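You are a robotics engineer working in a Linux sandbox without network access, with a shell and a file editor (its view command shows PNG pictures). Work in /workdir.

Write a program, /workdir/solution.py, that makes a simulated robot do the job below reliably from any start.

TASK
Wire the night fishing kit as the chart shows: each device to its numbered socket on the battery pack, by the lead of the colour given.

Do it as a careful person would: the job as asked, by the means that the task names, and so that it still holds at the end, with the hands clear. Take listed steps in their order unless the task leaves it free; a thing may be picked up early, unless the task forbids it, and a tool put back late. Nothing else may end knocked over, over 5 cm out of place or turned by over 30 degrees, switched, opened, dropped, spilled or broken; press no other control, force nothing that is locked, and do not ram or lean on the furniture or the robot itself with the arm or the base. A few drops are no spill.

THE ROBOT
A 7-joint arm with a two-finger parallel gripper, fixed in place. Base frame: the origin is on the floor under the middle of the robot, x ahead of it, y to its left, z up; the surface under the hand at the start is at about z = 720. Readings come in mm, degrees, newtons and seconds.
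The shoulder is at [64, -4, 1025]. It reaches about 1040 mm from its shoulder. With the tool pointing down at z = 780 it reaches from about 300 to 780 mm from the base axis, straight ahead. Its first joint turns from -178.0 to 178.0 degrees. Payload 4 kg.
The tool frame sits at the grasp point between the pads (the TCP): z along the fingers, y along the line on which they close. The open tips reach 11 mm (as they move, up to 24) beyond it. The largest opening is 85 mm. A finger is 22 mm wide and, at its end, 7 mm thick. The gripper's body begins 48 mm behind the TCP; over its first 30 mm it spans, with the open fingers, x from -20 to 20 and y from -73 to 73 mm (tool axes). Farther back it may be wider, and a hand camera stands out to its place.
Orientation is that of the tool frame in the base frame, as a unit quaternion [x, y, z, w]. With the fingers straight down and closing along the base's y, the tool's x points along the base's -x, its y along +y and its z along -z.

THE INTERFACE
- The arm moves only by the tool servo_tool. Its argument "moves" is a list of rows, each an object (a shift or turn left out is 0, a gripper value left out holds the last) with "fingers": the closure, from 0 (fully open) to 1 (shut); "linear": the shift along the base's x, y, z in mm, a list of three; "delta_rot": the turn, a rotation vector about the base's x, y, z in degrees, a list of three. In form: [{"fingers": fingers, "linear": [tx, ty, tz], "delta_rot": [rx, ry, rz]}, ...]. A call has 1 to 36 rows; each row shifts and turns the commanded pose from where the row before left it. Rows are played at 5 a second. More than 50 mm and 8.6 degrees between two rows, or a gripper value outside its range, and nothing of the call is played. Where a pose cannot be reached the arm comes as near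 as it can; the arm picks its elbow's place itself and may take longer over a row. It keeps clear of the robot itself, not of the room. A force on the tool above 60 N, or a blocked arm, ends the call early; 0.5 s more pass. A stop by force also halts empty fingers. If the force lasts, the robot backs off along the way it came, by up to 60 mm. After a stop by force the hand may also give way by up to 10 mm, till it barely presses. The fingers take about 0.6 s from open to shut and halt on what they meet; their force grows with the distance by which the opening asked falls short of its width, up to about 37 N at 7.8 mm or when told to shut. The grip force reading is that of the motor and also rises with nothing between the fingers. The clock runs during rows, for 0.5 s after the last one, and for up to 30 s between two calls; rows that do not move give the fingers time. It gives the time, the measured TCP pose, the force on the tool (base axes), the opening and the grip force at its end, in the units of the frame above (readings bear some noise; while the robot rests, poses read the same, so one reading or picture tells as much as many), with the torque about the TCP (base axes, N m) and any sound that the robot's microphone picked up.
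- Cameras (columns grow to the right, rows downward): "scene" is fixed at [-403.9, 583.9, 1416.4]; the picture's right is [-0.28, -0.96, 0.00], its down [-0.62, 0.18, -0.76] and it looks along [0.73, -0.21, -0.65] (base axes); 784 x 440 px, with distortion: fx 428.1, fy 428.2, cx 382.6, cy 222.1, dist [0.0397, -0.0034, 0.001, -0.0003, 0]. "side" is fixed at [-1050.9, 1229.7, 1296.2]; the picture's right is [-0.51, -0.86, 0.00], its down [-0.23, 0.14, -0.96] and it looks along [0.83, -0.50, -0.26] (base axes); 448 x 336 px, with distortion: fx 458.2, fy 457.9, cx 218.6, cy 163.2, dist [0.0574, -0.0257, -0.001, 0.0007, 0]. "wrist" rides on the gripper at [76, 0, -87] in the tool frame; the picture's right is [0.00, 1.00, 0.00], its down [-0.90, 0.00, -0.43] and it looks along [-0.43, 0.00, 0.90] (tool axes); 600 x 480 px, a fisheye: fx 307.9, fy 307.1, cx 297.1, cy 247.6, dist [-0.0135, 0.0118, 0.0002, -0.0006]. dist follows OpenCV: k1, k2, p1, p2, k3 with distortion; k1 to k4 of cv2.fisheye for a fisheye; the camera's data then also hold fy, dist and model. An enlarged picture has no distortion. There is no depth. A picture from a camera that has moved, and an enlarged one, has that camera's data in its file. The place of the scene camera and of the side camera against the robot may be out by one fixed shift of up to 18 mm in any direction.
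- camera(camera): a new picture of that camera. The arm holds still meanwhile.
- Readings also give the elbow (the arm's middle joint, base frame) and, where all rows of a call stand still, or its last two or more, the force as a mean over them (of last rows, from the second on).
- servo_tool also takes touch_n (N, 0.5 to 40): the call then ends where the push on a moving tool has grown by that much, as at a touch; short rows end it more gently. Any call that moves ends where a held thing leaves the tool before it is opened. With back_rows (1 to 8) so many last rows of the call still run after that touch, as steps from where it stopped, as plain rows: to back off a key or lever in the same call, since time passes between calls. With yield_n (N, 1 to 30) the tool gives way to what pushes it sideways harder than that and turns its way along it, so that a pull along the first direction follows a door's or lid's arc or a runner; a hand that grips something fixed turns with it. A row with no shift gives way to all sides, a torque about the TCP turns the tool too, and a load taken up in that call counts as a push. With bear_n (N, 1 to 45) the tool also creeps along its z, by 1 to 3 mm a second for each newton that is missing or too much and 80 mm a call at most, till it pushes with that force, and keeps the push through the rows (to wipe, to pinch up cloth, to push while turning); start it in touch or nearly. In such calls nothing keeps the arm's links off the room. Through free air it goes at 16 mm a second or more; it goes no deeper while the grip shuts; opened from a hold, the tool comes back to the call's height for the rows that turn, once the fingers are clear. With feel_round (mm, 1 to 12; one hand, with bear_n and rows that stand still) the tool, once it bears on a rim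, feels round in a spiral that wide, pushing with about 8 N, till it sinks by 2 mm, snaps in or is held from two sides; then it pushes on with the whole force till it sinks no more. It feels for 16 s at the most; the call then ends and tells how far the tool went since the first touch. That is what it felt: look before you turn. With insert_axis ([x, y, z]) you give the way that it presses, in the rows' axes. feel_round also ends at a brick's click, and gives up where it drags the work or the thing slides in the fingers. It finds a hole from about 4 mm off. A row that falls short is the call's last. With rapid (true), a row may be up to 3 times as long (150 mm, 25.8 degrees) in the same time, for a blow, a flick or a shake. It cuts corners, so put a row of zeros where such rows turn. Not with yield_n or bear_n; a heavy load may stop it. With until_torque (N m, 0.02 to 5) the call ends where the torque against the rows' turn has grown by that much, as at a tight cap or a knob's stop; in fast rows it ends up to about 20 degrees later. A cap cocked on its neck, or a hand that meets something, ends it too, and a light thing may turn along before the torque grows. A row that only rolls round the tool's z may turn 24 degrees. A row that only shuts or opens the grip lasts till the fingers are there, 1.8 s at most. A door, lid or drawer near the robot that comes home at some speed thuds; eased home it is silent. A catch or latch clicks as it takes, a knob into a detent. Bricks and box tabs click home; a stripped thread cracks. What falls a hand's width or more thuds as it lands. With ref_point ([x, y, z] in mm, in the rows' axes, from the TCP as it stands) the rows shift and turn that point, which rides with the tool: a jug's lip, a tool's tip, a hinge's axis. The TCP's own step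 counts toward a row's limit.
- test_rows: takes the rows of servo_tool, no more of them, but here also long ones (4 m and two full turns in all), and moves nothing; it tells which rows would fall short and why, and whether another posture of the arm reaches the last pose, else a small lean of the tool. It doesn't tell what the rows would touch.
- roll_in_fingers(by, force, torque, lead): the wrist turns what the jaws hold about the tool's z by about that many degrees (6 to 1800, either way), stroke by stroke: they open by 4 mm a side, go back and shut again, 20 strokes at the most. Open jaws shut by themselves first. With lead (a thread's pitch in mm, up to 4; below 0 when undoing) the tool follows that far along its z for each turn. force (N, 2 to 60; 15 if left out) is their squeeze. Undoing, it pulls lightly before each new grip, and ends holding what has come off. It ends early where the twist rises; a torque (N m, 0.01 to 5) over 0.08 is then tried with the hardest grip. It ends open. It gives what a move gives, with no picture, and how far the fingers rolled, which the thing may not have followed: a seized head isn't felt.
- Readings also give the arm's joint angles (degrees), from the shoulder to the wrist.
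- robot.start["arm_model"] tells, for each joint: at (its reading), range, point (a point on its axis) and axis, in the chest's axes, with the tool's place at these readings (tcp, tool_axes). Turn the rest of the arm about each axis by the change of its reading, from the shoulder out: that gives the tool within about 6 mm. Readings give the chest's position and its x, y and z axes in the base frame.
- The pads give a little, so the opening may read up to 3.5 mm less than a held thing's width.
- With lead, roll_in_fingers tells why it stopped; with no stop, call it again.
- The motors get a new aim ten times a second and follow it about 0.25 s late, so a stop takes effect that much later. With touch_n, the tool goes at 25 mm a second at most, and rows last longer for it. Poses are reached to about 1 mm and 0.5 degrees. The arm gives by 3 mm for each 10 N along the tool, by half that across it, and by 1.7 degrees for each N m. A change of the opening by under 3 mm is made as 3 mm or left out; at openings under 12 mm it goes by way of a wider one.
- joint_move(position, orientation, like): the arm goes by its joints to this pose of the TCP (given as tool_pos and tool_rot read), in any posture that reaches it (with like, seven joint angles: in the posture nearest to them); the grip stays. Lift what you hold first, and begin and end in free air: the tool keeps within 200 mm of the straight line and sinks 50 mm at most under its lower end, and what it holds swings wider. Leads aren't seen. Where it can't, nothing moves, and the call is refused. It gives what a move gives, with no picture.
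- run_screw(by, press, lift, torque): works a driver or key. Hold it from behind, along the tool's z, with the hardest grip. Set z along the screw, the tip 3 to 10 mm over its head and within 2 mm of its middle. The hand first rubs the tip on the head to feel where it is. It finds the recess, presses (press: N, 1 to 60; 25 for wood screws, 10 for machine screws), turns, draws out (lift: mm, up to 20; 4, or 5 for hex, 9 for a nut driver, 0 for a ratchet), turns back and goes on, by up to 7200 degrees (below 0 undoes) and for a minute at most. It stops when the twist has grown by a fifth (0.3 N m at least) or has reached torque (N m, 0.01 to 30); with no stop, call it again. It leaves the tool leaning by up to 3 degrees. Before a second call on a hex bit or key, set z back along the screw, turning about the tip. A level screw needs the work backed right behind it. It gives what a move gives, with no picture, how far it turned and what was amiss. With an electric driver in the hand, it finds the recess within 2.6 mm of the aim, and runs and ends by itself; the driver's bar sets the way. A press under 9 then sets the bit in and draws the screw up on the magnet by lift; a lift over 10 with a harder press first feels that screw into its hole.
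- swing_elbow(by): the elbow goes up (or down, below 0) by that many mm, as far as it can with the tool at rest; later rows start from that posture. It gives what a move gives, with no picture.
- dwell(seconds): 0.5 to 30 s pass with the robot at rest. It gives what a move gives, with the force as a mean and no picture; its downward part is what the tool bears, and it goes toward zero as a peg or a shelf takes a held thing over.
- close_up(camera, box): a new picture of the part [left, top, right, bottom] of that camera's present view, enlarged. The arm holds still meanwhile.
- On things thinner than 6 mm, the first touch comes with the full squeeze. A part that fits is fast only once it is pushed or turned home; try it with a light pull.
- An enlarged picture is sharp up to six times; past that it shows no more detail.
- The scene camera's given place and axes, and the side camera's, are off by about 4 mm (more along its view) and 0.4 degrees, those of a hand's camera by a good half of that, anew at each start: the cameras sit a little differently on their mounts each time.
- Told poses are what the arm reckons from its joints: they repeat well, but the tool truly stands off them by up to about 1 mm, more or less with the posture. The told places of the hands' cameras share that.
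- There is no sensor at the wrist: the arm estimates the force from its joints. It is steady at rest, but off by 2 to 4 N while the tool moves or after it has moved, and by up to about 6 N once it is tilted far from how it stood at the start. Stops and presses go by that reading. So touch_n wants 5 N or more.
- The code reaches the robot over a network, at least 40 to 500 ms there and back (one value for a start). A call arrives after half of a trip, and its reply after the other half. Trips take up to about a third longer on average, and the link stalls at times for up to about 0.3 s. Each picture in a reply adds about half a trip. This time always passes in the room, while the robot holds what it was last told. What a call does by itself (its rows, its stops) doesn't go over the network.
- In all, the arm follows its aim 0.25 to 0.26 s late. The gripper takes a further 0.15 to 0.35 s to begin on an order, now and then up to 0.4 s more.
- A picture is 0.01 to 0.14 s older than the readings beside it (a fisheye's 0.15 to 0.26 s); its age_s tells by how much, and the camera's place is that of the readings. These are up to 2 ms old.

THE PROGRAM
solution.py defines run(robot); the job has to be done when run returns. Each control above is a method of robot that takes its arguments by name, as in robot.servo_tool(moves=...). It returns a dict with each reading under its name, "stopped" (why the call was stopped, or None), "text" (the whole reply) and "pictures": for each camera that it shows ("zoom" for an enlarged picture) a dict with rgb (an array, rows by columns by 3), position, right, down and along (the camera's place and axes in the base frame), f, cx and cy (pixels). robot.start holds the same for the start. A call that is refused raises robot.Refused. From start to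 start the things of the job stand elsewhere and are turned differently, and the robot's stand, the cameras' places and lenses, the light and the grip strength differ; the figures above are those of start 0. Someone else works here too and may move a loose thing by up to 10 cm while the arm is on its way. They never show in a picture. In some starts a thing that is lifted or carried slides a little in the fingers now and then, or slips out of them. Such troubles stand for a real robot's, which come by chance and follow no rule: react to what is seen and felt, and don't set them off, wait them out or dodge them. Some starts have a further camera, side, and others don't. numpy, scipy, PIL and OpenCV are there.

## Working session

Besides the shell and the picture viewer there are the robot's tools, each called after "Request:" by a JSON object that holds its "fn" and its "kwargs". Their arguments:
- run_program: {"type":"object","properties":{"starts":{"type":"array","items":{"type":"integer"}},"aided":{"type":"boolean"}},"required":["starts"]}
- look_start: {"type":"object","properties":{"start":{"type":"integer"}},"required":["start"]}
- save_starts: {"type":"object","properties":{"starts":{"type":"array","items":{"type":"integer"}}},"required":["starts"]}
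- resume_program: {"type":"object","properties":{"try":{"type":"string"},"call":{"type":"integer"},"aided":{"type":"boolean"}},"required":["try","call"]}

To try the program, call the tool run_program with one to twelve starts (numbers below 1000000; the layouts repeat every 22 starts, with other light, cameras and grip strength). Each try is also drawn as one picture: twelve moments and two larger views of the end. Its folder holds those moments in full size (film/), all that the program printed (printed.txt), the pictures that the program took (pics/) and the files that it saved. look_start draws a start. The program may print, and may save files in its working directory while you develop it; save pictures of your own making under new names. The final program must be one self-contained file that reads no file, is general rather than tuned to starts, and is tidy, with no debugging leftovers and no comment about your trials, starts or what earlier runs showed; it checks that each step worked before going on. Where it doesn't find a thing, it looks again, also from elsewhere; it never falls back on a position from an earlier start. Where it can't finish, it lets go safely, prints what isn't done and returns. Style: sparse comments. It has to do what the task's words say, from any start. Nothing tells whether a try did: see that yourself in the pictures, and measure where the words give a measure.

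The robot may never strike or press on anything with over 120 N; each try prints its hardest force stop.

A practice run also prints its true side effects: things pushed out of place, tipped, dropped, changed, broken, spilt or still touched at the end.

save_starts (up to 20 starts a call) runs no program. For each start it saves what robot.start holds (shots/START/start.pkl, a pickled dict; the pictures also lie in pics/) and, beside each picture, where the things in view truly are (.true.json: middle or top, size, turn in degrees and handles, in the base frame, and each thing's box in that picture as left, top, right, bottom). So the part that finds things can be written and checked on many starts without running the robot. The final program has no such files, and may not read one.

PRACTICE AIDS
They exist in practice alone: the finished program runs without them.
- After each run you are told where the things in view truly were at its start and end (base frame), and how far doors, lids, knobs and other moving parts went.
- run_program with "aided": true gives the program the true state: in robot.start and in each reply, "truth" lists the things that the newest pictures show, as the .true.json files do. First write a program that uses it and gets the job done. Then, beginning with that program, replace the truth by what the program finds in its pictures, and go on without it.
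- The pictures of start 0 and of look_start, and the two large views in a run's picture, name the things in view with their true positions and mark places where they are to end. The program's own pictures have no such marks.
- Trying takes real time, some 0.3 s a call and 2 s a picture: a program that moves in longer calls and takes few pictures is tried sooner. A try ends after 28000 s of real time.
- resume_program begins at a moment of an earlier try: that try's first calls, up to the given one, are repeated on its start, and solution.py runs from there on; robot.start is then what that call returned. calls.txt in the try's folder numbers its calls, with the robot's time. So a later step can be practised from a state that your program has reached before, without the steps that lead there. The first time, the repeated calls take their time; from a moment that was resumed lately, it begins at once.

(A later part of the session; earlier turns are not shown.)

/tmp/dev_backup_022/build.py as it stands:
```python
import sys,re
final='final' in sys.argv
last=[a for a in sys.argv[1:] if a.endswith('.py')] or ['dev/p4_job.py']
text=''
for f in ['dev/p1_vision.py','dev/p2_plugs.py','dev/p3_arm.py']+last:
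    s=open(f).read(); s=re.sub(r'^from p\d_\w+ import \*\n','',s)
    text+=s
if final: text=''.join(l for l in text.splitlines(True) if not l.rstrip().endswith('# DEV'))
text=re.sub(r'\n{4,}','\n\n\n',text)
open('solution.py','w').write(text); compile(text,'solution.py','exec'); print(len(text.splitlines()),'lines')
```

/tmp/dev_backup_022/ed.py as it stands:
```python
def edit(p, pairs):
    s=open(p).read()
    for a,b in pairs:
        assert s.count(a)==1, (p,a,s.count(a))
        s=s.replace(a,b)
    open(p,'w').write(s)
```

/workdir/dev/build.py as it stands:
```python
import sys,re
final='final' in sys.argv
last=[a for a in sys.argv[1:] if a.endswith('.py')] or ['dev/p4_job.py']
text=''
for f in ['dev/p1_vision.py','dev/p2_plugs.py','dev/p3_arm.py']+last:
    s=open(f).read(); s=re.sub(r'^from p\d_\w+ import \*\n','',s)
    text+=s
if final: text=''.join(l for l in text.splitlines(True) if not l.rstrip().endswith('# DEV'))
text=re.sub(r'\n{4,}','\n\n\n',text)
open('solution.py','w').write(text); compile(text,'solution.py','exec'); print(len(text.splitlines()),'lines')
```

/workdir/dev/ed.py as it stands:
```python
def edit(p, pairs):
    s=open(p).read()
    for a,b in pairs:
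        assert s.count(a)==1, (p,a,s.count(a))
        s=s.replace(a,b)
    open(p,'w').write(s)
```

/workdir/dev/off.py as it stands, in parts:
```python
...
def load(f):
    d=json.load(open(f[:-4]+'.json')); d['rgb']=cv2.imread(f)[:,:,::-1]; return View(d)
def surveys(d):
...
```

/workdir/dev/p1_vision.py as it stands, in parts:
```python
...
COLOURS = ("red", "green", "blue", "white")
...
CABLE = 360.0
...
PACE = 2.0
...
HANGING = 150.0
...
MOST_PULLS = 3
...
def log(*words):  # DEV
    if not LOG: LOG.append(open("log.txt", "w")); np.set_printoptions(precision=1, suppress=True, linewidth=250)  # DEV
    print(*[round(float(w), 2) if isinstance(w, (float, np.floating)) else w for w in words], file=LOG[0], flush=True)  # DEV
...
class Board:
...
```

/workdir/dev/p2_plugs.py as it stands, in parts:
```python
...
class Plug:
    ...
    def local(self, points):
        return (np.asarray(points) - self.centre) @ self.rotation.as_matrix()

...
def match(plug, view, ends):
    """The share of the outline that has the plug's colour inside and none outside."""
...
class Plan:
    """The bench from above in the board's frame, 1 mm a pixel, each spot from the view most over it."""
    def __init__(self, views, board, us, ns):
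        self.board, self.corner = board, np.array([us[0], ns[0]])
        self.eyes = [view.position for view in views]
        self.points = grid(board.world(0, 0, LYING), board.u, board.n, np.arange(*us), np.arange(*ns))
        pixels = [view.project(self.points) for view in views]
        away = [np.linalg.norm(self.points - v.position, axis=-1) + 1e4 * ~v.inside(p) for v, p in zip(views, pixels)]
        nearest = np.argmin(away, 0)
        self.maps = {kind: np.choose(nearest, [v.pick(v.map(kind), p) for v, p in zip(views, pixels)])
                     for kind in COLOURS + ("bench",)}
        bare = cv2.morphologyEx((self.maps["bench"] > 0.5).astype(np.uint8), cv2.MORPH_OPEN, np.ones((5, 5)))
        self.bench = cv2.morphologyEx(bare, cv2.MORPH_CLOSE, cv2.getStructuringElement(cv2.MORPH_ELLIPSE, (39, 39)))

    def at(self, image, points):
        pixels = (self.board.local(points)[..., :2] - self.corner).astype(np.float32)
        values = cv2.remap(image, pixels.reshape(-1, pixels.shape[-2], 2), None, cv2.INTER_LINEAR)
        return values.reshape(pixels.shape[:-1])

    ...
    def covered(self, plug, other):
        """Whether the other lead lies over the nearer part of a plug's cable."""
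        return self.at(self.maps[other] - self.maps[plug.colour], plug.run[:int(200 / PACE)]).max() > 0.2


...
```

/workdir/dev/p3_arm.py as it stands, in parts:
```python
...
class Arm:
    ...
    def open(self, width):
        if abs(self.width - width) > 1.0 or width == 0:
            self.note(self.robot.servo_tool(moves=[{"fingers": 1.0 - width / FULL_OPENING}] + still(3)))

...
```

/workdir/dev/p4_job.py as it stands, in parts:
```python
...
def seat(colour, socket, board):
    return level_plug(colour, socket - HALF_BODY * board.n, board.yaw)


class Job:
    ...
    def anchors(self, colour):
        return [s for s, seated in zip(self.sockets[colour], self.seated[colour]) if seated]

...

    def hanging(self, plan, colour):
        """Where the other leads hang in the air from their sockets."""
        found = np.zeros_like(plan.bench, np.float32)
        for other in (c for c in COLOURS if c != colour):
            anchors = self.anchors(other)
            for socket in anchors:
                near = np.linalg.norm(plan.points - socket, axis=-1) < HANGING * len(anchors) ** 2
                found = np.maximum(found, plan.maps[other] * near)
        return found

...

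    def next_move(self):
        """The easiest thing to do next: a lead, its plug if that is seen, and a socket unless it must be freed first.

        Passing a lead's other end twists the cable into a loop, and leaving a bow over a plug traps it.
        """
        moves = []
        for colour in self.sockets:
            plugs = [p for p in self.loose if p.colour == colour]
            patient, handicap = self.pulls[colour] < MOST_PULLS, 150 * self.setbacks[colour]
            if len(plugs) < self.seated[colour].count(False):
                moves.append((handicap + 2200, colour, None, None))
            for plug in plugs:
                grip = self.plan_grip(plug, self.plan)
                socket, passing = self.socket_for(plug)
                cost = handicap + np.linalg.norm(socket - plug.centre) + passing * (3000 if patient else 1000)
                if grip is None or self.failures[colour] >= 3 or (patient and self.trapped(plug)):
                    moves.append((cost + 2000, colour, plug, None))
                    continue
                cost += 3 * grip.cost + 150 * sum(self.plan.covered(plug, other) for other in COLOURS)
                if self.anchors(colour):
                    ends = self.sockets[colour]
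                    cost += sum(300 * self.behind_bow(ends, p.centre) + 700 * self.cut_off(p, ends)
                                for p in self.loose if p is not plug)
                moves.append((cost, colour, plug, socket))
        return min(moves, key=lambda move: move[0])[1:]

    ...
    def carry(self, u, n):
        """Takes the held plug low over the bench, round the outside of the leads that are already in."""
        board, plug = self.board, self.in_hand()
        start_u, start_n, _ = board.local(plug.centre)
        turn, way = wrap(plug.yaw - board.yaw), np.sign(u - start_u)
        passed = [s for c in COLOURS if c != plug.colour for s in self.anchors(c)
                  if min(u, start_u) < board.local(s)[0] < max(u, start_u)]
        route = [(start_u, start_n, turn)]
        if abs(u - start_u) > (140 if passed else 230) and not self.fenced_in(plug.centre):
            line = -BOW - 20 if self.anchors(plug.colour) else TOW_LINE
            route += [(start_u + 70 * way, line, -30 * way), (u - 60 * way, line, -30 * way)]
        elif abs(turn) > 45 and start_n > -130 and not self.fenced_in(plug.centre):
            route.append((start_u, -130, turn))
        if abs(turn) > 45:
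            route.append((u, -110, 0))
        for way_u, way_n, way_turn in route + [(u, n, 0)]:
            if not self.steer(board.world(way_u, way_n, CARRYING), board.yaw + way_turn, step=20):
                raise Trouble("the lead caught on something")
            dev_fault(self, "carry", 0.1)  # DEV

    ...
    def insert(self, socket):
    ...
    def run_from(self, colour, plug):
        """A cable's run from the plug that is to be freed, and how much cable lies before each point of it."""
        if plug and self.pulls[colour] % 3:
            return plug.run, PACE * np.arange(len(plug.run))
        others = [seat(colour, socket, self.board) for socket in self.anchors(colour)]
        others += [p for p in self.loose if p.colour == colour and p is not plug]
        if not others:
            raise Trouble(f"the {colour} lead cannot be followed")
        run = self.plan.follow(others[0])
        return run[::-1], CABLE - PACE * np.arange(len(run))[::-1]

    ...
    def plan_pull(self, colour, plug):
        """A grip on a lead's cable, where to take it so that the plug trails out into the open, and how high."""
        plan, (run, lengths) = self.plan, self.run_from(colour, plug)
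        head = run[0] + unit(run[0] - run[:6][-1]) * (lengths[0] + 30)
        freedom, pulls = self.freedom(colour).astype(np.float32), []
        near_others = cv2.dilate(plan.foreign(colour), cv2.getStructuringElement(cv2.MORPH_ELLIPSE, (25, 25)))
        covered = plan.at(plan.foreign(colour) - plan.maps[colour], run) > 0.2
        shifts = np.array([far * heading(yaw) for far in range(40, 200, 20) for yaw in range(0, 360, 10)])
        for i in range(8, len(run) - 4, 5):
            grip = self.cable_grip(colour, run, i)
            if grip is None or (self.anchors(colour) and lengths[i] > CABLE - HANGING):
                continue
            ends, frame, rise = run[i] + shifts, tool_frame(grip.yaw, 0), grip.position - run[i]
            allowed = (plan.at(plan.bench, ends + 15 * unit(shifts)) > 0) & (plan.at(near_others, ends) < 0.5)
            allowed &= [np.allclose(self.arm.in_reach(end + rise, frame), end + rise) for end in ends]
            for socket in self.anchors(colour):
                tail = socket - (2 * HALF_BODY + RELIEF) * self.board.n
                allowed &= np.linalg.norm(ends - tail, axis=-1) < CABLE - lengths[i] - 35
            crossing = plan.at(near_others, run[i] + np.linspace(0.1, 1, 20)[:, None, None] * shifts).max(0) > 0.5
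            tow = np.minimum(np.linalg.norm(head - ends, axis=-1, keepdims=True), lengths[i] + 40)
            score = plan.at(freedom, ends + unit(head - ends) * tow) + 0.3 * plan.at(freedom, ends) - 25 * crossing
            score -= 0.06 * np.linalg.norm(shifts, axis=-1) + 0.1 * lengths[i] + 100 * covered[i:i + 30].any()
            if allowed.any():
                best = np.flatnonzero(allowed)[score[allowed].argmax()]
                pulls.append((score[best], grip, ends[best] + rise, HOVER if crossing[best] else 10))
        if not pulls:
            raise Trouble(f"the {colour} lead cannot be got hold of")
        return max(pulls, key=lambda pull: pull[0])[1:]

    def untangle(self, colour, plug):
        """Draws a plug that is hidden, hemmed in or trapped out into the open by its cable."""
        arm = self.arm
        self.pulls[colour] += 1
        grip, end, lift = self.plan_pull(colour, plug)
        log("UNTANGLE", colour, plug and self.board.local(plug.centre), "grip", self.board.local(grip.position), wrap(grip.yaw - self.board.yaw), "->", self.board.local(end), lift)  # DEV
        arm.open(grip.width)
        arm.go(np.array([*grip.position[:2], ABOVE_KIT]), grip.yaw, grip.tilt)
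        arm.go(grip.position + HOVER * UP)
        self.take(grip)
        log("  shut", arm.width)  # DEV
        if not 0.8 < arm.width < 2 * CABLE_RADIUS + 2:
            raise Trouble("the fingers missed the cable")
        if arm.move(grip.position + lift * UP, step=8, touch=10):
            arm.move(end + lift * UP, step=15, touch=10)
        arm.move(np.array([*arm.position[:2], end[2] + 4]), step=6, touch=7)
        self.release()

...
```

View /workdir/v/m.png

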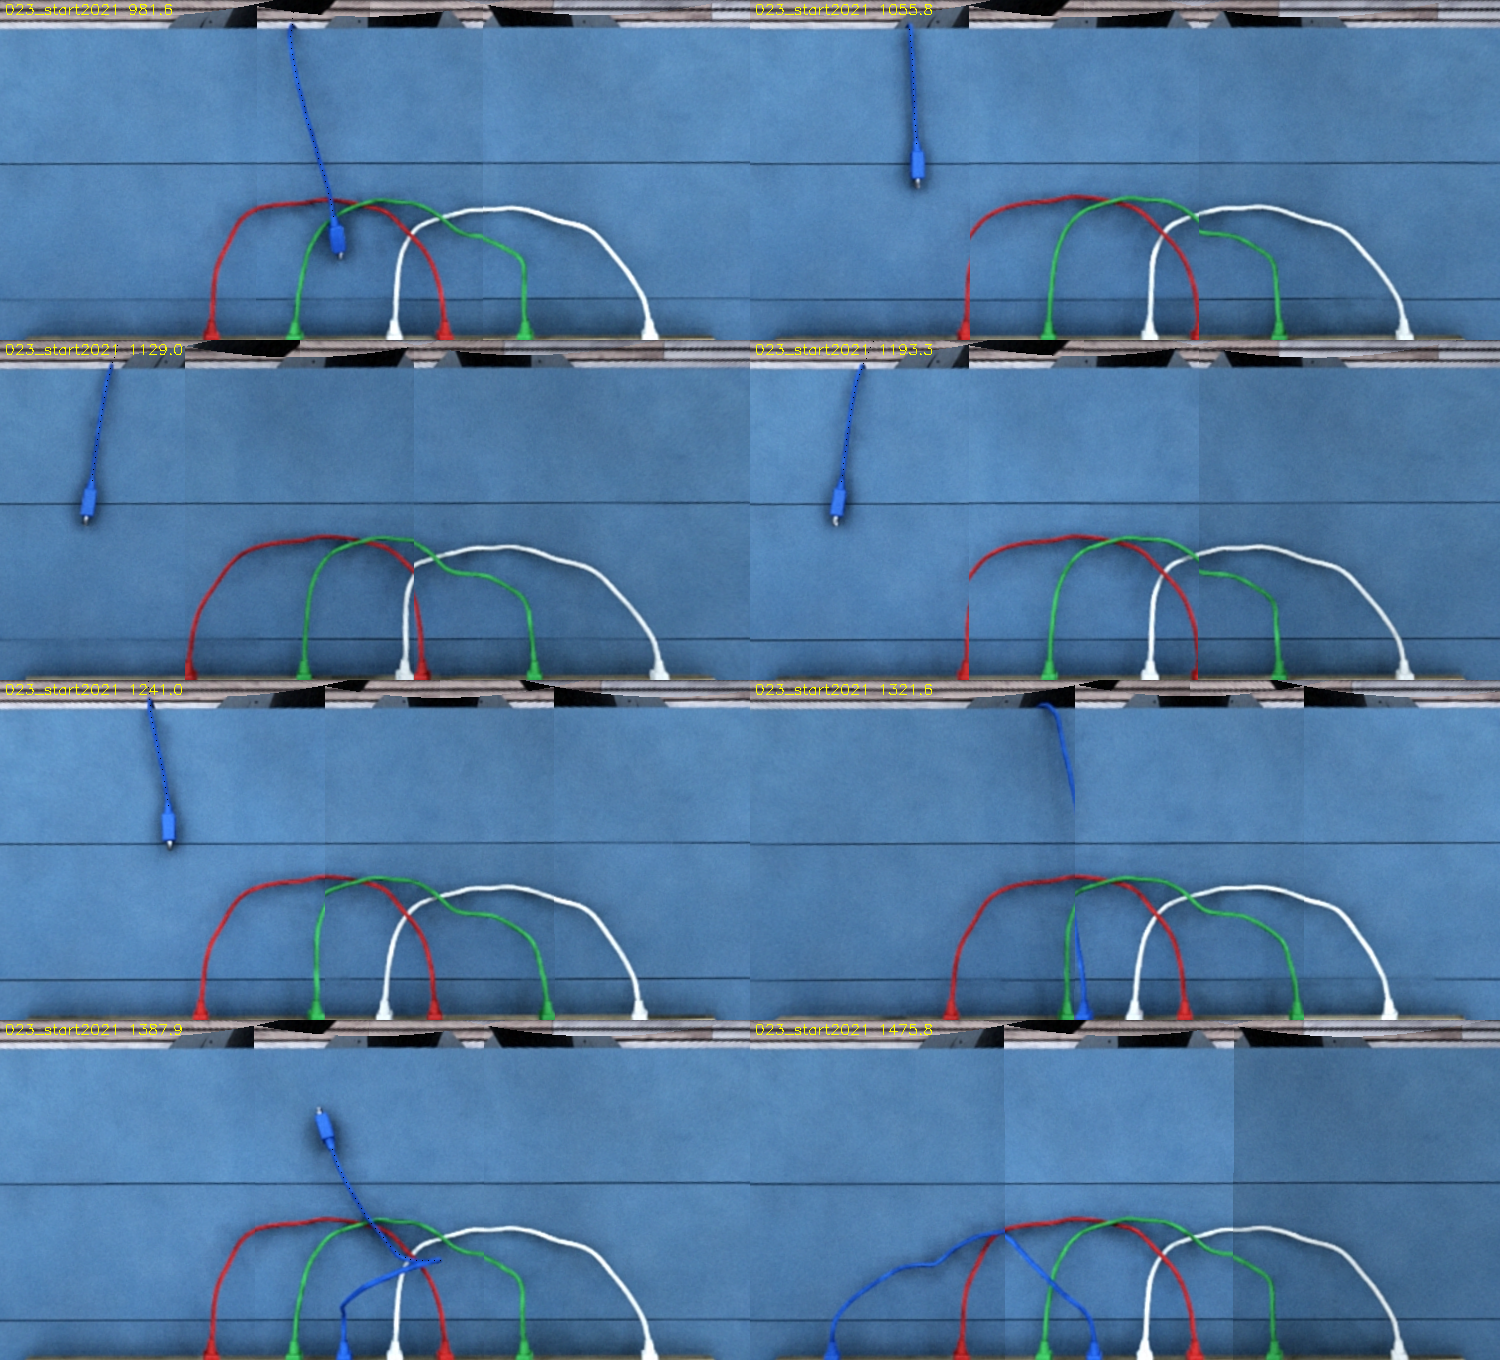

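View /workdir/v/m2.png

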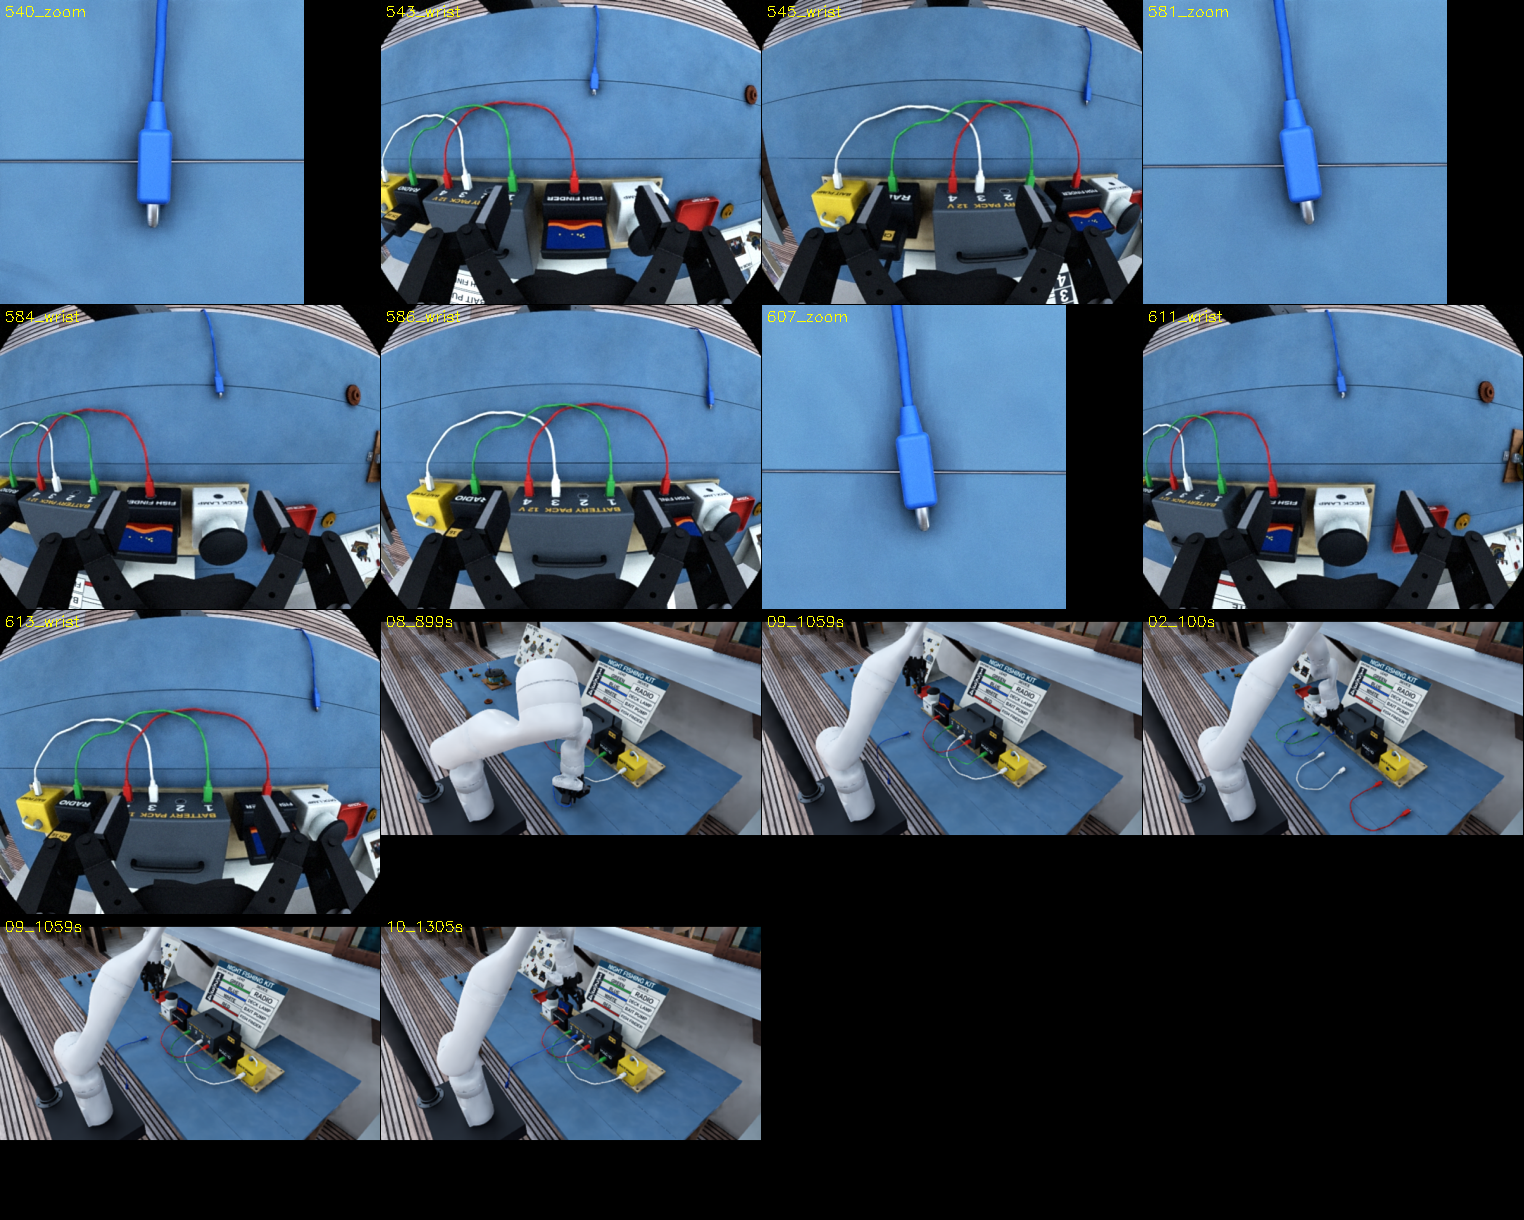

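```bash
cd /workdir/dev; cat > t20.py <<'EOF'
from off import *
board=Board(np.array([569.6,82.2,0]),0.0)
L=[l for l in open('/workdir/runs/023_start2021/log.txt') if l.startswith('board')][0]; print(L)
out=[]
for f,(u,n) in (('540',(-199,-178)),('581',(-278,-180))):
    v=load(f'/workdir/runs/023_start2021/pics/{f}_zoom.png')
    plan=Plan([v],board,(u-55,u+55),(n-55,n+55))
    w=plan.maps['white']; print(w.sum(), cv2.morphologyEx(w,cv2.MORPH_OPEN,np.ones((3,3))).sum(), plan.bench.min())
    out+= [w, cv2.morphologyEx(w,cv2.MORPH_OPEN,np.ones((3,3))), cv2.morphologyEx(w,cv2.MORPH_OPEN,np.ones((2,2)))]
rows=[cv2.resize(np.hstack(out),None,fx=2,fy=2,interpolation=cv2.INTER_NEAREST)]
for t,job in surveys('023_start2021'):
    if abs(t-518.8)<2:
        w=job.plan.maps['white'][60:,300:960]
        rows.append(np.hstack([w,cv2.morphologyEx(w,cv2.MORPH_OPEN,np.ones((3,3)))])); break
cv2.imwrite('/workdir/v/m.png',np.vstack(rows)*255)
EOF
python3 t20.py
```

```text
board [569.8  81.9   0. ] 0.13 {'green': [-64, 167], 'blue': [-20, -278], 'white': [24, 278], 'red': [68, -166]}

83.88394 22.335873 1
64.942696 21.621925 1[ WARN:0@22.404] global loadsave.cpp:1063 imwrite_ Unsupported depth image for selected encoder is fallbacked to CV_8U.
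```

View /workdir/v/m.png

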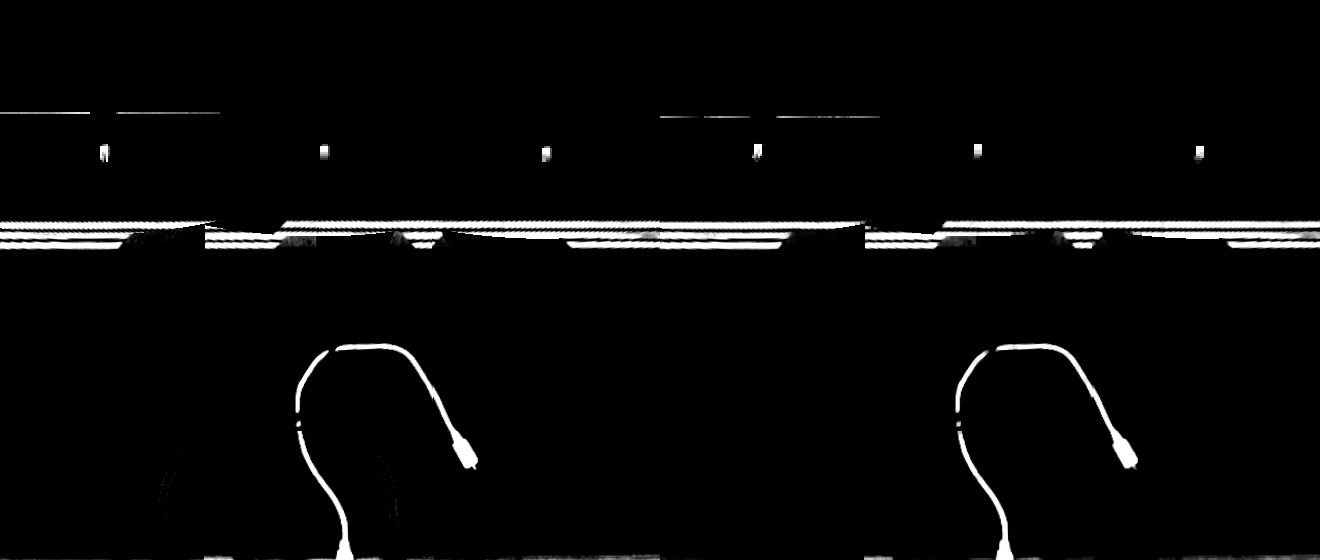

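```bash
cd /workdir; cat > /tmp/e3.py <<'EOF'
import sys; sys.path.insert(0,'/workdir/dev')
from ed import edit
edit('/workdir/dev/p2_plugs.py',[
('''        bare = cv2.morph''','''        # The bench's seams glint as thin white lines.
        self.maps["white"] = cv2.morphologyEx(self.maps["white"], cv2.MORPH_OPEN, np.ones((3, 3)))
        bare = cv2.morph'''),
])
edit('/workdir/dev/p4_job.py',[
('''        """Where the other leads hang in the air from their sockets."""
''','''        """Where the other leads hang from their sockets; a bow counts whole until pulling has proved no use."""
'''),
('''            for socket in anchors:
                near = np.linalg.norm(plan.points - socket, axis=-1) < HANGING * len(anchors) ** 2
''','''            reach = CABLE if len(anchors) == 2 and self.patient(colour) else HANGING * self.caution(colour)
            for socket in anchors:
                near = np.linalg.norm(plan.points - socket, axis=-1) < reach
'''.replace(" * self.caution(colour)","")),
('''    def hanging(self, plan, colour):
''','''    def patient(self, colour):
        return self.pulls[colour] < MOST_PULLS

    def hanging(self, plan, colour):
'''),
('''self.pulls[colour] < MOST_PULLS, 150 * self''','''self.patient(colour), 150 * self'''),
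('''        if plug and self.pulls[colour] % 3:
            return plug.run, PACE * np.arange(len(plug.run))
        others = [seat(colour, socket, self.board) for socket in self.anchors(colour)]
        others += [p for p in self.loose if p.colour == colour and p is not plug]
''','''        others = [seat(colour, socket, self.board) for socket in self.anchors(colour)]
        others += [p for p in self.loose if p.colour == colour and p is not plug]
        if plug and (self.pulls[colour] % 3 or not others):
            return plug.run, PACE * np.arange(len(plug.run))
'''),
('''        for i in range(8, len(run) - 4, 5):
''','''        over_edge = plan.at(plan.bench, run - 20 * self.board.n).min() == 0
        if over_edge and not self.anchors(colour):
            shifts = shifts[shifts @ self.board.n > 0]
        for i in range(8, len(run) - 4, 5):
'''),
])
EOF
python3 /tmp/e3.py; cd dev; cat > t21.py <<'EOF'
from off import *
from multiprocessing import Pool
def one(d):
    L=open('/workdir/runs/'+d+'/log.txt').read().splitlines()
    ev=[l for l in L if l.startswith(('SURVEY','MOVE','UNTANGLE','TROUBLE'))]
    res=[]
    try:
      for t,job in surveys(d):
        i=[k for k,l in enumerate(ev) if l.startswith('SURVEY') and float(l.split()[2])==t][0]
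        if i+1>=len(ev) or not ev[i+1].startswith('MOVE'): continue
        m=re.match(r'MOVE (\w+) \[(.*?)\] -> \[(.*?)\]',ev[i+1]); c=m[1]; a=np.array(m[2].split(),float); b=np.array(m[3].split(),float)
        P=[p for p in job.loose if p.colour==c and np.linalg.norm(job.board.local(p.centre)-a)<15]
        if not P: continue
        for o in COLOURS:
            if o!=c and job.plan.covered(P[0],o):
                us=[job.board.local(s)[0] for s in job.anchors(o)]
                res.append(f"{t:.0f}:{c[0]}<{o[0]}{len(us)}{'P' if any(min(a[0],b[0])<u<max(a[0],b[0]) for u in us) else ''}")
    except Exception as e: res.append(repr(e))
    return d,sum(l.startswith('UNTANGLE') for l in ev),sum(l.startswith('TROUBLE') for l in ev),res
ds=sorted(os.path.basename(d) for r in sys.argv[1:] for d in glob.glob(f'/workdir/runs/{r}_start*'))
with Pool(min(8,os.cpu_count())) as p:
    for r in p.imap(one,ds): print(r[0],'layout',int(r[0].split('start')[1])%22,'pulls',r[1],'troubles',r[2],*r[3],flush=True)
EOF
nproc; OMP_NUM_THREADS=1 timeout 560 python3 t21.py 020 022 023
```

```text
2
020_start14 layout 14 pulls 0 troubles 0 317:w<r1
020_start15 layout 15 pulls 1 troubles 0 192:w<r0
020_start17 layout 17 pulls 1 troubles 2 399:g<b1 477:g<b1
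020_start19 layout 19 pulls 2 troubles 1 169:g<b1P 333:g<r1 333:g<b1 408:w<r1
020_start20 layout 20 pulls 0 troubles 0 268:g<b1
020_start21 layout 21 pulls 1 troubles 0
020_start31 layout 9 pulls 1 troubles 2 410:w<r1 410:w<g1P 478:g<r1 521:g<r1
020_start48 layout 4 pulls 1 troubles 0 168:w<r0
022_start1012 layout 0 pulls 1 troubles 0 489:g<b1
022_start1013 layout 1 pulls 1 troubles 0 227:b<g0
022_start1014 layout 2 pulls 1 troubles 0 324:b<r1
022_start1015 layout 3 pulls 2 troubles 0 262:b<g1 397:w<g2
022_start1016 layout 4 pulls 1 troubles 0 175:w<r0
022_start1017 layout 5 pulls 1 troubles 0 400:r<w1 489:w<r1 489:w<g2
022_start1019 layout 7 pulls 1 troubles 3 416:b<r2
022_start1021 layout 9 pulls 1 troubles 0 449:w<r1 449:w<g1P 549:g<r1
022_start1023 layout 11 pulls 0 troubles 0 482:b<r1P
022_start1025 layout 13 pulls 0 troubles 0
022_start1028 layout 16 pulls 1 troubles 0 261:b<r1 408:g<r1 471:b<r1P
022_start1030 layout 18 pulls 1 troubles 0 250:w<r0
023_start1014 layout 2 pulls 1 troubles 0 382:b<r2
023_start1019 layout 7 pulls 2 troubles 2 550:g<b1P
023_start2003 layout 1 pulls 1 troubles 0 220:b<g0
023_start2008 layout 6 pulls 1 troubles 1
023_start2010 layout 8 pulls 1 troubles 0 445:r<w1
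023_start2012 layout 10 pulls 0 troubles 0
023_start2014 layout 12 pulls 0 troubles 0 266:r<g1 266:r<w1 503:w<g1
023_start2016 layout 14 pulls 0 troubles 0
023_start2017 layout 15 pulls 1 troubles 0 176:w<r0
023_start2019 layout 17 pulls 1 troubles 0 398:g<b1
023_start2021 layout 19 pulls 13 troubles 10 181:g<b1P 358:r<b1 358:r<w1 444:g<b1 519:w<b1 1129:b<w1 1241:b<w2
023_start2022 layout 20 pulls 0 troubles 0 305:g<b1
```

```bash
cd /workdir; cat > /tmp/e4.py <<'EOF'
import sys; sys.path.insert(0,'/workdir/dev')
from ed import edit
edit('/workdir/dev/p4_job.py',[
('''        passed = [s for c in COLOURS if c != plug.colour for s in self.anchors(c)
                  if min(u, start_u) < board.local(s)[0] < max(u, start_u)]
''','''        passed = self.leads_passed(plug, u)
'''),
('''    def next_move(self):
''','''    def leads_passed(self, plug, u):
        """The other leads that are plugged in between a plug and that place along the board."""
        low, high = sorted((self.board.local(plug.centre)[0], u))
        return [colour for colour in COLOURS if colour != plug.colour
                and any(low < self.board.local(socket)[0] < high for socket in self.anchors(colour))]

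    def drags(self, plug, socket):
        """Whether the way to the socket would hook the plug's cable round another lead's loose end."""
        return any(len(self.anchors(colour)) == 1 and self.plan.covered(plug, colour)
                   for colour in self.leads_passed(plug, self.board.local(socket)[0]))

    def next_move(self):
'''),
('''                if self.anchors(colour):
                    ends = self.sockets[colour]
''','''                cost += 1200 * self.drags(plug, socket)
                if self.anchors(colour):
                    ends = self.sockets[colour]
'''),
])
EOF
python3 /tmp/e4.py; python3 dev/build.py; python3 -c "
for s in (2021,2043,2065,2033,2035,2040,2031,2026): print(s,s%22)"
```

```text
1439 lines
2021 19
2043 19
2065 19
2033 9
2035 11
2040 16
2031 7
2026 2
```

Request:
{"fn": "run_program", "kwargs": {"starts": [2021,2043,2065,2033,2035,2040,2031,2041]}}

```text
start 2021: the program ran to its end; ended at 778 s after 359 calls; force stops 0; side effects: none; picture: runs/024_start2021/film.png
truly, at the start (base frame, mm): blue lead middle [371.0, 149.0, 724.0]; blue plug middle [427.0, 263.0, 727.0], turned -63.0 degrees; blue plug middle [503.0, 137.0, 726.0], turned -63.0 degrees; red lead middle [405.0, -264.0, 723.0]; red plug middle [518.0, -204.0, 726.0], turned -96.0 degrees; red plug middle [504.0, -347.0, 726.0], turned -96.0 degrees; green lead middle [398.0, 276.0, 723.0]; green plug middle [512.0, 336.0, 726.0], turned -96.0 degrees; green plug middle [497.0, 193.0, 726.0], turned -96.0 degrees; white lead middle [338.0, -15.0, 723.0]; white plug middle [438.0, 60.0, 726.0], turned -86.0 degrees; white plug middle [451.0, -65.0, 726.0], turned -83.0 degrees; rusty gear middle [370.0, 670.0, 729.0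], turned -90.0 degrees
truly, at the end (base frame, mm): blue lead middle [469.0, 231.0, 747.0]; blue plug middle [556.0, 360.0, 770.0], turned -90.0 degrees; blue plug middle [556.0, 102.0, 770.0], turned -90.0 degrees; red lead middle [463.0, 130.0, 746.0]; red plug middle [556.0, 248.0, 770.0], turned -89.0 degrees; red plug middle [556.0, 14.0, 770.0], turned -90.0 degrees; green lead middle [462.0, 31.0, 747.0]; green plug middle [556.0, 146.0, 770.0], turned -90.0 degrees; green plug middle [556.0, -85.0, 770.0], turned -90.0 degrees; white lead middle [468.0, -68.0, 746.0]; white plug middle [556.0, 58.0, 770.0], turned -90.0 degrees; white plug middle [556.0, -195.0, 770.0], turned -90.0 degrees; scrap tray middle [680.0, 540.0, 732.0], turned -90.0 degrees; rusty gear middle [370.0, 670.0, 729.0], turned -90.0 degrees; brass gear middle [680.0, 670.0, 729.0], turned -90.0 degrees; wiring chart middle [854.0, 115.0, 853.0], turned -90.0 degrees
All four leads are plugged in as the chart shows.
t 778.2 {'red': 0, 'green': 2, 'blue': 0, 'white': 0}

start 2043: the program ran to its end; ended at 825 s after 415 calls; force stops 0; side effects: none; picture: runs/024_start2043/film.png
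truly, at the start (base frame, mm): blue lead middle [371.0, 148.0, 724.0]; blue plug middle [427.0, 263.0, 727.0], turned -63.0 degrees; blue plug middle [503.0, 137.0, 726.0], turned -63.0 degrees; red lead middle [405.0, -265.0, 723.0]; red plug middle [518.0, -204.0, 726.0], turned -96.0 degrees; red plug middle [504.0, -347.0, 726.0], turned -96.0 degrees; green lead middle [398.0, 276.0, 723.0]; green plug middle [512.0, 336.0, 726.0], turned -96.0 degrees; green plug middle [497.0, 193.0, 726.0], turned -96.0 degrees; white lead middle [338.0, -15.0, 723.0]; white plug middle [438.0, 60.0, 726.0], turned -86.0 degrees; white plug middle [451.0, -65.0, 726.0], turned -83.0 degrees
truly, at the end (base frame, mm): blue lead middle [468.0, 231.0, 750.0]; blue plug middle [556.0, 360.0, 770.0], turned -90.0 degrees; blue plug middle [556.0, 102.0, 770.0], turned -90.0 degrees; red lead middle [462.0, 131.0, 748.0]; red plug middle [556.0, 248.0, 770.0], turned -90.0 degrees; red plug middle [556.0, 14.0, 770.0], turned -90.0 degrees; green lead middle [445.0, 58.0, 737.0]; green plug middle [442.0, 252.0, 726.0], turned -39.0 degrees; green plug middle [556.0, -85.0, 770.0], turned -90.0 degrees; white lead middle [468.0, -68.0, 746.0]; white plug middle [556.0, 58.0, 770.0], turned -90.0 degrees; white plug middle [555.0, -195.0, 771.0], turned -91.0 degrees
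Not done (the green lead cannot be got hold of): an end of these leads is still loose: green.
t 824.9 {'red': 0, 'green': 21, 'blue': 0, 'white': 0}

start 2065: the program ran to its end; ended at 741 s after 366 calls; force stops 0; side effects: none; picture: runs/024_start2065/film.png
truly, at the start (base frame, mm): blue lead middle [371.0, 148.0, 724.0]; blue plug middle [427.0, 263.0, 727.0], turned -63.0 degrees; blue plug middle [503.0, 137.0, 726.0], turned -63.0 degrees; red lead middle [405.0, -265.0, 723.0]; red plug middle [518.0, -204.0, 726.0], turned -96.0 degrees; red plug middle [504.0, -347.0, 726.0], turned -96.0 degrees; green lead middle [398.0, 276.0, 723.0]; green plug middle [512.0, 336.0, 726.0], turned -96.0 degrees; green plug middle [497.0, 193.0, 726.0], turned -96.0 degrees; white lead middle [338.0, -15.0, 723.0]; white plug middle [438.0, 60.0, 726.0], turned -86.0 degrees; white plug middle [451.0, -65.0, 726.0], turned -83.0 degrees; wiring chart middle [854.0, 114.0, 853.0], turned -90.0 degrees
truly, at the end (base frame, mm): blue lead middle [469.0, 231.0, 746.0]; blue plug middle [556.0, 360.0, 770.0], turned -90.0 degrees; blue plug middle [556.0, 102.0, 770.0], turned -90.0 degrees; red lead middle [464.0, 131.0, 745.0]; red plug middle [556.0, 248.0, 770.0], turned -90.0 degrees; red plug middle [556.0, 14.0, 770.0], turned -90.0 degrees; green lead middle [462.0, 30.0, 747.0]; green plug middle [556.0, 146.0, 770.0], turned -90.0 degrees; green plug middle [556.0, -85.0, 770.0], turned -90.0 degrees; white lead middle [468.0, -68.0, 746.0]; white plug middle [556.0, 58.0, 770.0], turned -90.0 degrees; white plug middle [556.0, -195.0, 770.0], turned -90.0 degrees; scrap tray middle [680.0, 540.0, 732.0], turned -90.0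 degrees; brass gear middle [680.0, 670.0, 729.0], turned -90.0 degrees; rusty gear middle [370.0, 670.0, 729.0], turned -90.0 degrees; wiring chart middle [854.0, 114.0, 853.0], turned -90.0 degrees
All four leads are plugged in as the chart shows.
t 741.0 {'red': 0, 'green': 2, 'blue': 0, 'white': 0}

start 2033: the program ran to its end; ended at 754 s after 345 calls; force stops 0; side effects: none; picture: runs/024_start2033/film.png
truly, at the start (base frame, mm): blue lead middle [393.0, 98.0, 723.0]; blue plug middle [501.0, 170.0, 726.0], turned -90.0 degrees; blue plug middle [501.0, 26.0, 726.0], turned -90.0 degrees; red lead middle [391.0, -327.0, 723.0]; red plug middle [446.0, -210.0, 726.0], turned -59.0 degrees; red plug middle [520.0, -333.0, 726.0], turned -59.0 degrees; green lead middle [347.0, 360.0, 723.0]; green plug middle [470.0, 398.0, 726.0], turned -107.0 degrees; green plug middle [428.0, 260.0, 726.0], turned -107.0 degrees; white lead middle [350.0, 17.0, 724.0]; white plug middle [452.0, 97.0, 726.0], turned -86.0 degrees; white plug middle [461.0, -47.0, 726.0], turned -86.0 degrees; wiring chart middle [852.0, 35.0, 853.0], turned -89.0 degrees
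truly, at the end (base frame, mm): blue lead middle [469.0, 182.0, 746.0]; blue plug middle [556.0, 310.0, 770.0], turned -89.0 degrees; blue plug middle [555.0, 52.0, 770.0], turned -90.0 degrees; red lead middle [462.0, 80.0, 748.0]; red plug middle [556.0, 198.0, 770.0], turned -90.0 degrees; red plug middle [556.0, -36.0, 770.0], turned -89.0 degrees; green lead middle [462.0, -16.0, 744.0]; green plug middle [556.0, 96.0, 770.0], turned -89.0 degrees; green plug middle [555.0, -134.0, 770.0], turned -93.0 degrees; white lead middle [468.0, -116.0, 744.0]; white plug middle [555.0, 8.0, 769.0], turned -90.0 degrees; white plug middle [556.0, -245.0, 770.0], turned -90.0 degrees
All four leads are plugged in as the chart shows.
t 753.9 {'red': 2, 'green': 0, 'blue': 0, 'white': 0}

start 2035: the program ran to its end; ended at 724 s after 345 calls; force stops 0; side effects: none; picture: runs/024_start2035/film.png
truly, at the start (base frame, mm): blue lead middle [290.0, 395.0, 723.0]; blue plug middle [355.0, 507.0, 726.0], turned -64.0 degrees; blue plug middle [417.0, 377.0, 726.0], turned -64.0 degrees; red lead middle [452.0, 243.0, 724.0]; red plug middle [500.0, 364.0, 726.0], turned -54.0 degrees; red plug middle [580.0, 244.0, 726.0], turned -56.0 degrees; green lead middle [151.0, 511.0, 723.0]; green plug middle [104.0, 631.0, 726.0], turned -13.0 degrees; green plug middle [244.0, 600.0, 726.0], turned -13.0 degrees; white lead middle [468.0, 301.0, 723.0]; white plug middle [495.0, 428.0, 726.0], turned -45.0 degrees; white plug middle [595.0, 325.0, 726.0], turned -46.0 degrees
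truly, at the end (base frame, mm): blue lead middle [310.0, 569.0, 748.0]; blue plug middle [280.0, 718.0, 770.0], turned -45.0 degrees; blue plug middle [462.0, 536.0, 770.0], turned -45.0 degrees; red lead middle [376.0, 491.0, 748.0]; red plug middle [359.0, 639.0, 770.0], turned -45.0 degrees; red plug middle [524.0, 474.0, 770.0], turned -45.0 degrees; green lead middle [447.0, 420.0, 745.0]; green plug middle [431.0, 567.0, 770.0], turned -45.0 degrees; green plug middle [594.0, 403.0, 770.0], turned -45.0 degrees; white lead middle [521.0, 354.0, 746.0]; white plug middle [493.0, 505.0, 770.0], turned -45.0 degrees; white plug middle [672.0, 326.0, 770.0], turned -45.0 degrees; scrap tray middle [240.0, 933.0, 732.0], turned -45.0 degrees; rusty gear middle [-71.0, 806.0, 729.0], turned -45.0 degrees; brass gear middle [148.0, 1025.0, 729.0], turned -45.0 degrees; wiring chart middle [679.0, 731.0, 853.0], turned -44.0 degrees
All four leads are plugged in as the chart shows.
t 724.0 {'red': 0, 'green': 0, 'blue': 1, 'white': 0}

start 2040: the program ran to its end; ended at 775 s after 386 calls; force stops 0; side effects: none; picture: runs/024_start2040/film.png
truly, at the start (base frame, mm): blue lead middle [373.0, 151.0, 723.0]; blue plug middle [480.0, 222.0, 726.0], turned -90.0 degrees; blue plug middle [480.0, 78.0, 726.0], turned -90.0 degrees; red lead middle [334.0, -87.0, 723.0]; red plug middle [452.0, -34.0, 726.0], turned -100.0 degrees; red plug middle [427.0, -176.0, 726.0], turned -100.0 degrees; green lead middle [320.0, 306.0, 723.0]; green plug middle [443.0, 347.0, 726.0], turned -105.0 degrees; green plug middle [404.0, 208.0, 727.0], turned -106.0 degrees; white lead middle [397.0, 126.0, 724.0]; white plug middle [516.0, 178.0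, 726.0], turned -101.0 degrees; white plug middle [490.0, 36.0, 726.0], turned -101.0 degrees
truly, at the end (base frame, mm): blue lead middle [470.0, 234.0, 744.0]; blue plug middle [556.0, 360.0, 770.0], turned -90.0 degrees; blue plug middle [556.0, 102.0, 770.0], turned -90.0 degrees; red lead middle [464.0, 130.0, 745.0]; red plug middle [556.0, 248.0, 770.0], turned -90.0 degrees; red plug middle [556.0, 14.0, 770.0], turned -90.0 degrees; green lead middle [462.0, 31.0, 748.0]; green plug middle [556.0, 146.0, 770.0], turned -90.0 degrees; green plug middle [556.0, -85.0, 770.0], turned -90.0 degrees; white lead middle [467.0, -69.0, 746.0]; white plug middle [556.0, 58.0, 770.0], turned -90.0 degrees; white plug middle [556.0, -195.0, 770.0], turned -90.0 degrees; scrap tray middle [680.0, 540.0, 732.0], turned -90.0 degrees; brass gear middle [680.0, 670.0, 729.0], turned -90.0 degrees; rusty gear middle [370.0, 670.0, 729.0], turned -90.0 degrees; wiring chart middle [848.0, 113.0, 853.0], turned -89.0 degrees
All four leads are plugged in as the chart shows.
t 774.6 {'red': 0, 'green': 3, 'blue': 1, 'white': 0}

start 2031: the program ran to its end; ended at 689 s after 314 calls; force stops 0; side effects: none; picture: runs/024_start2031/film.png
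truly, at the start (base frame, mm): blue lead middle [351.0, 167.0, 723.0]; blue plug middle [469.0, 221.0, 726.0], turned -99.0 degrees; blue plug middle [445.0, 79.0, 726.0], turned -99.0 degrees; red lead middle [309.0, -178.0, 723.0]; red plug middle [435.0, -147.0, 726.0], turned -110.0 degrees; red plug middle [385.0, -283.0, 726.0], turned -110.0 degrees; green lead middle [439.0, 483.0, 723.0]; green plug middle [568.0, 483.0, 726.0], turned -124.0 degrees; green plug middle [488.0, 363.0, 726.0], turned -124.0 degrees; white lead middle [330.0, 94.0, 724.0]; white plug middle [453.0, 134.0, 726.0], turned -106.0 degrees; white plug middle [413.0, -4.0, 726.0], turned -106.0 degrees
truly, at the end (base frame, mm): blue lead middle [469.0, 232.0, 746.0]; blue plug middle [556.0, 360.0, 770.0], turned -90.0 degrees; blue plug middle [556.0, 102.0, 770.0], turned -90.0 degrees; red lead middle [463.0, 131.0, 746.0]; red plug middle [556.0, 248.0, 770.0], turned -90.0 degrees; red plug middle [556.0, 14.0, 770.0], turned -90.0 degrees; green lead middle [462.0, 31.0, 748.0]; green plug middle [556.0, 146.0, 770.0], turned -90.0 degrees; green plug middle [556.0, -85.0, 770.0], turned -90.0 degrees; white lead middle [468.0, -68.0, 746.0]; white plug middle [556.0, 58.0, 770.0], turned -90.0 degrees; white plug middle [556.0, -195.0, 770.0], turned -90.0 degrees; scrap tray middle [680.0, 540.0, 732.0], turned -90.0 degrees; rusty gear middle [370.0, 670.0, 729.0], turned -90.0 degrees; brass gear middle [680.0, 670.0, 729.0], turned -90.0 degrees
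All four leads are plugged in as the chart shows.
t 688.9 {'red': 0, 'green': 0, 'blue': 0, 'white': 0}

start 2041: the program ran to its end; ended at 794 s after 386 calls; force stops 0; side effects: none; picture: runs/024_start2041/film.png
truly, at the start (base frame, mm): blue lead middle [314.0, 358.0, 723.0]; blue plug middle [289.0, 484.0, 726.0], turned -23.0 degrees; blue plug middle [422.0, 428.0, 726.0], turned -23.0 degrees; red lead middle [507.0, 155.0, 723.0]; red plug middle [482.0, 282.0, 726.0], turned -23.0 degrees; red plug middle [615.0, 227.0, 726.0], turned -23.0 degrees; green lead middle [99.0, 585.0, 723.0]; green plug middle [189.0, 678.0, 726.0], turned -78.0 degrees; green plug middle [219.0, 537.0, 726.0], turned -78.0 degrees; white lead middle [384.0, 298.0, 724.0]; white plug middle [342.0, 420.0, 726.0], turned -14.0 degrees; white plug middle [481.0, 383.0, 726.0], turned -15.0 degrees
truly, at the end (base frame, mm): blue lead middle [241.0, 562.0, 748.0]; blue plug middle [209.0, 718.0, 770.0], turned -43.0 degrees; blue plug middle [391.0, 536.0, 770.0], turned -45.0 degrees; red lead middle [307.0, 491.0, 744.0]; red plug middle [288.0, 639.0, 770.0], turned -44.0 degrees; red plug middle [453.0, 473.0, 770.0], turned -45.0 degrees; green lead middle [379.0, 416.0, 746.0]; green plug middle [360.0, 567.0, 770.0], turned -44.0 degrees; green plug middle [524.0, 404.0, 770.0], turned -45.0 degrees; white lead middle [450.0, 353.0, 746.0]; white plug middle [423.0, 505.0, 770.0], turned -45.0 degrees; white plug middle [601.0, 326.0, 770.0], turned -45.0 degrees; scrap tray middle [170.0, 933.0, 732.0], turned -45.0 degrees; rusty gear middle [-142.0, 806.0, 729.0], turned -45.0 degrees; brass gear middle [78.0, 1025.0, 729.0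], turned -45.0 degrees
All four leads are plugged in as the chart shows.
t 793.6 {'red': 0, 'green': 2, 'blue': 0, 'white': 0}
```

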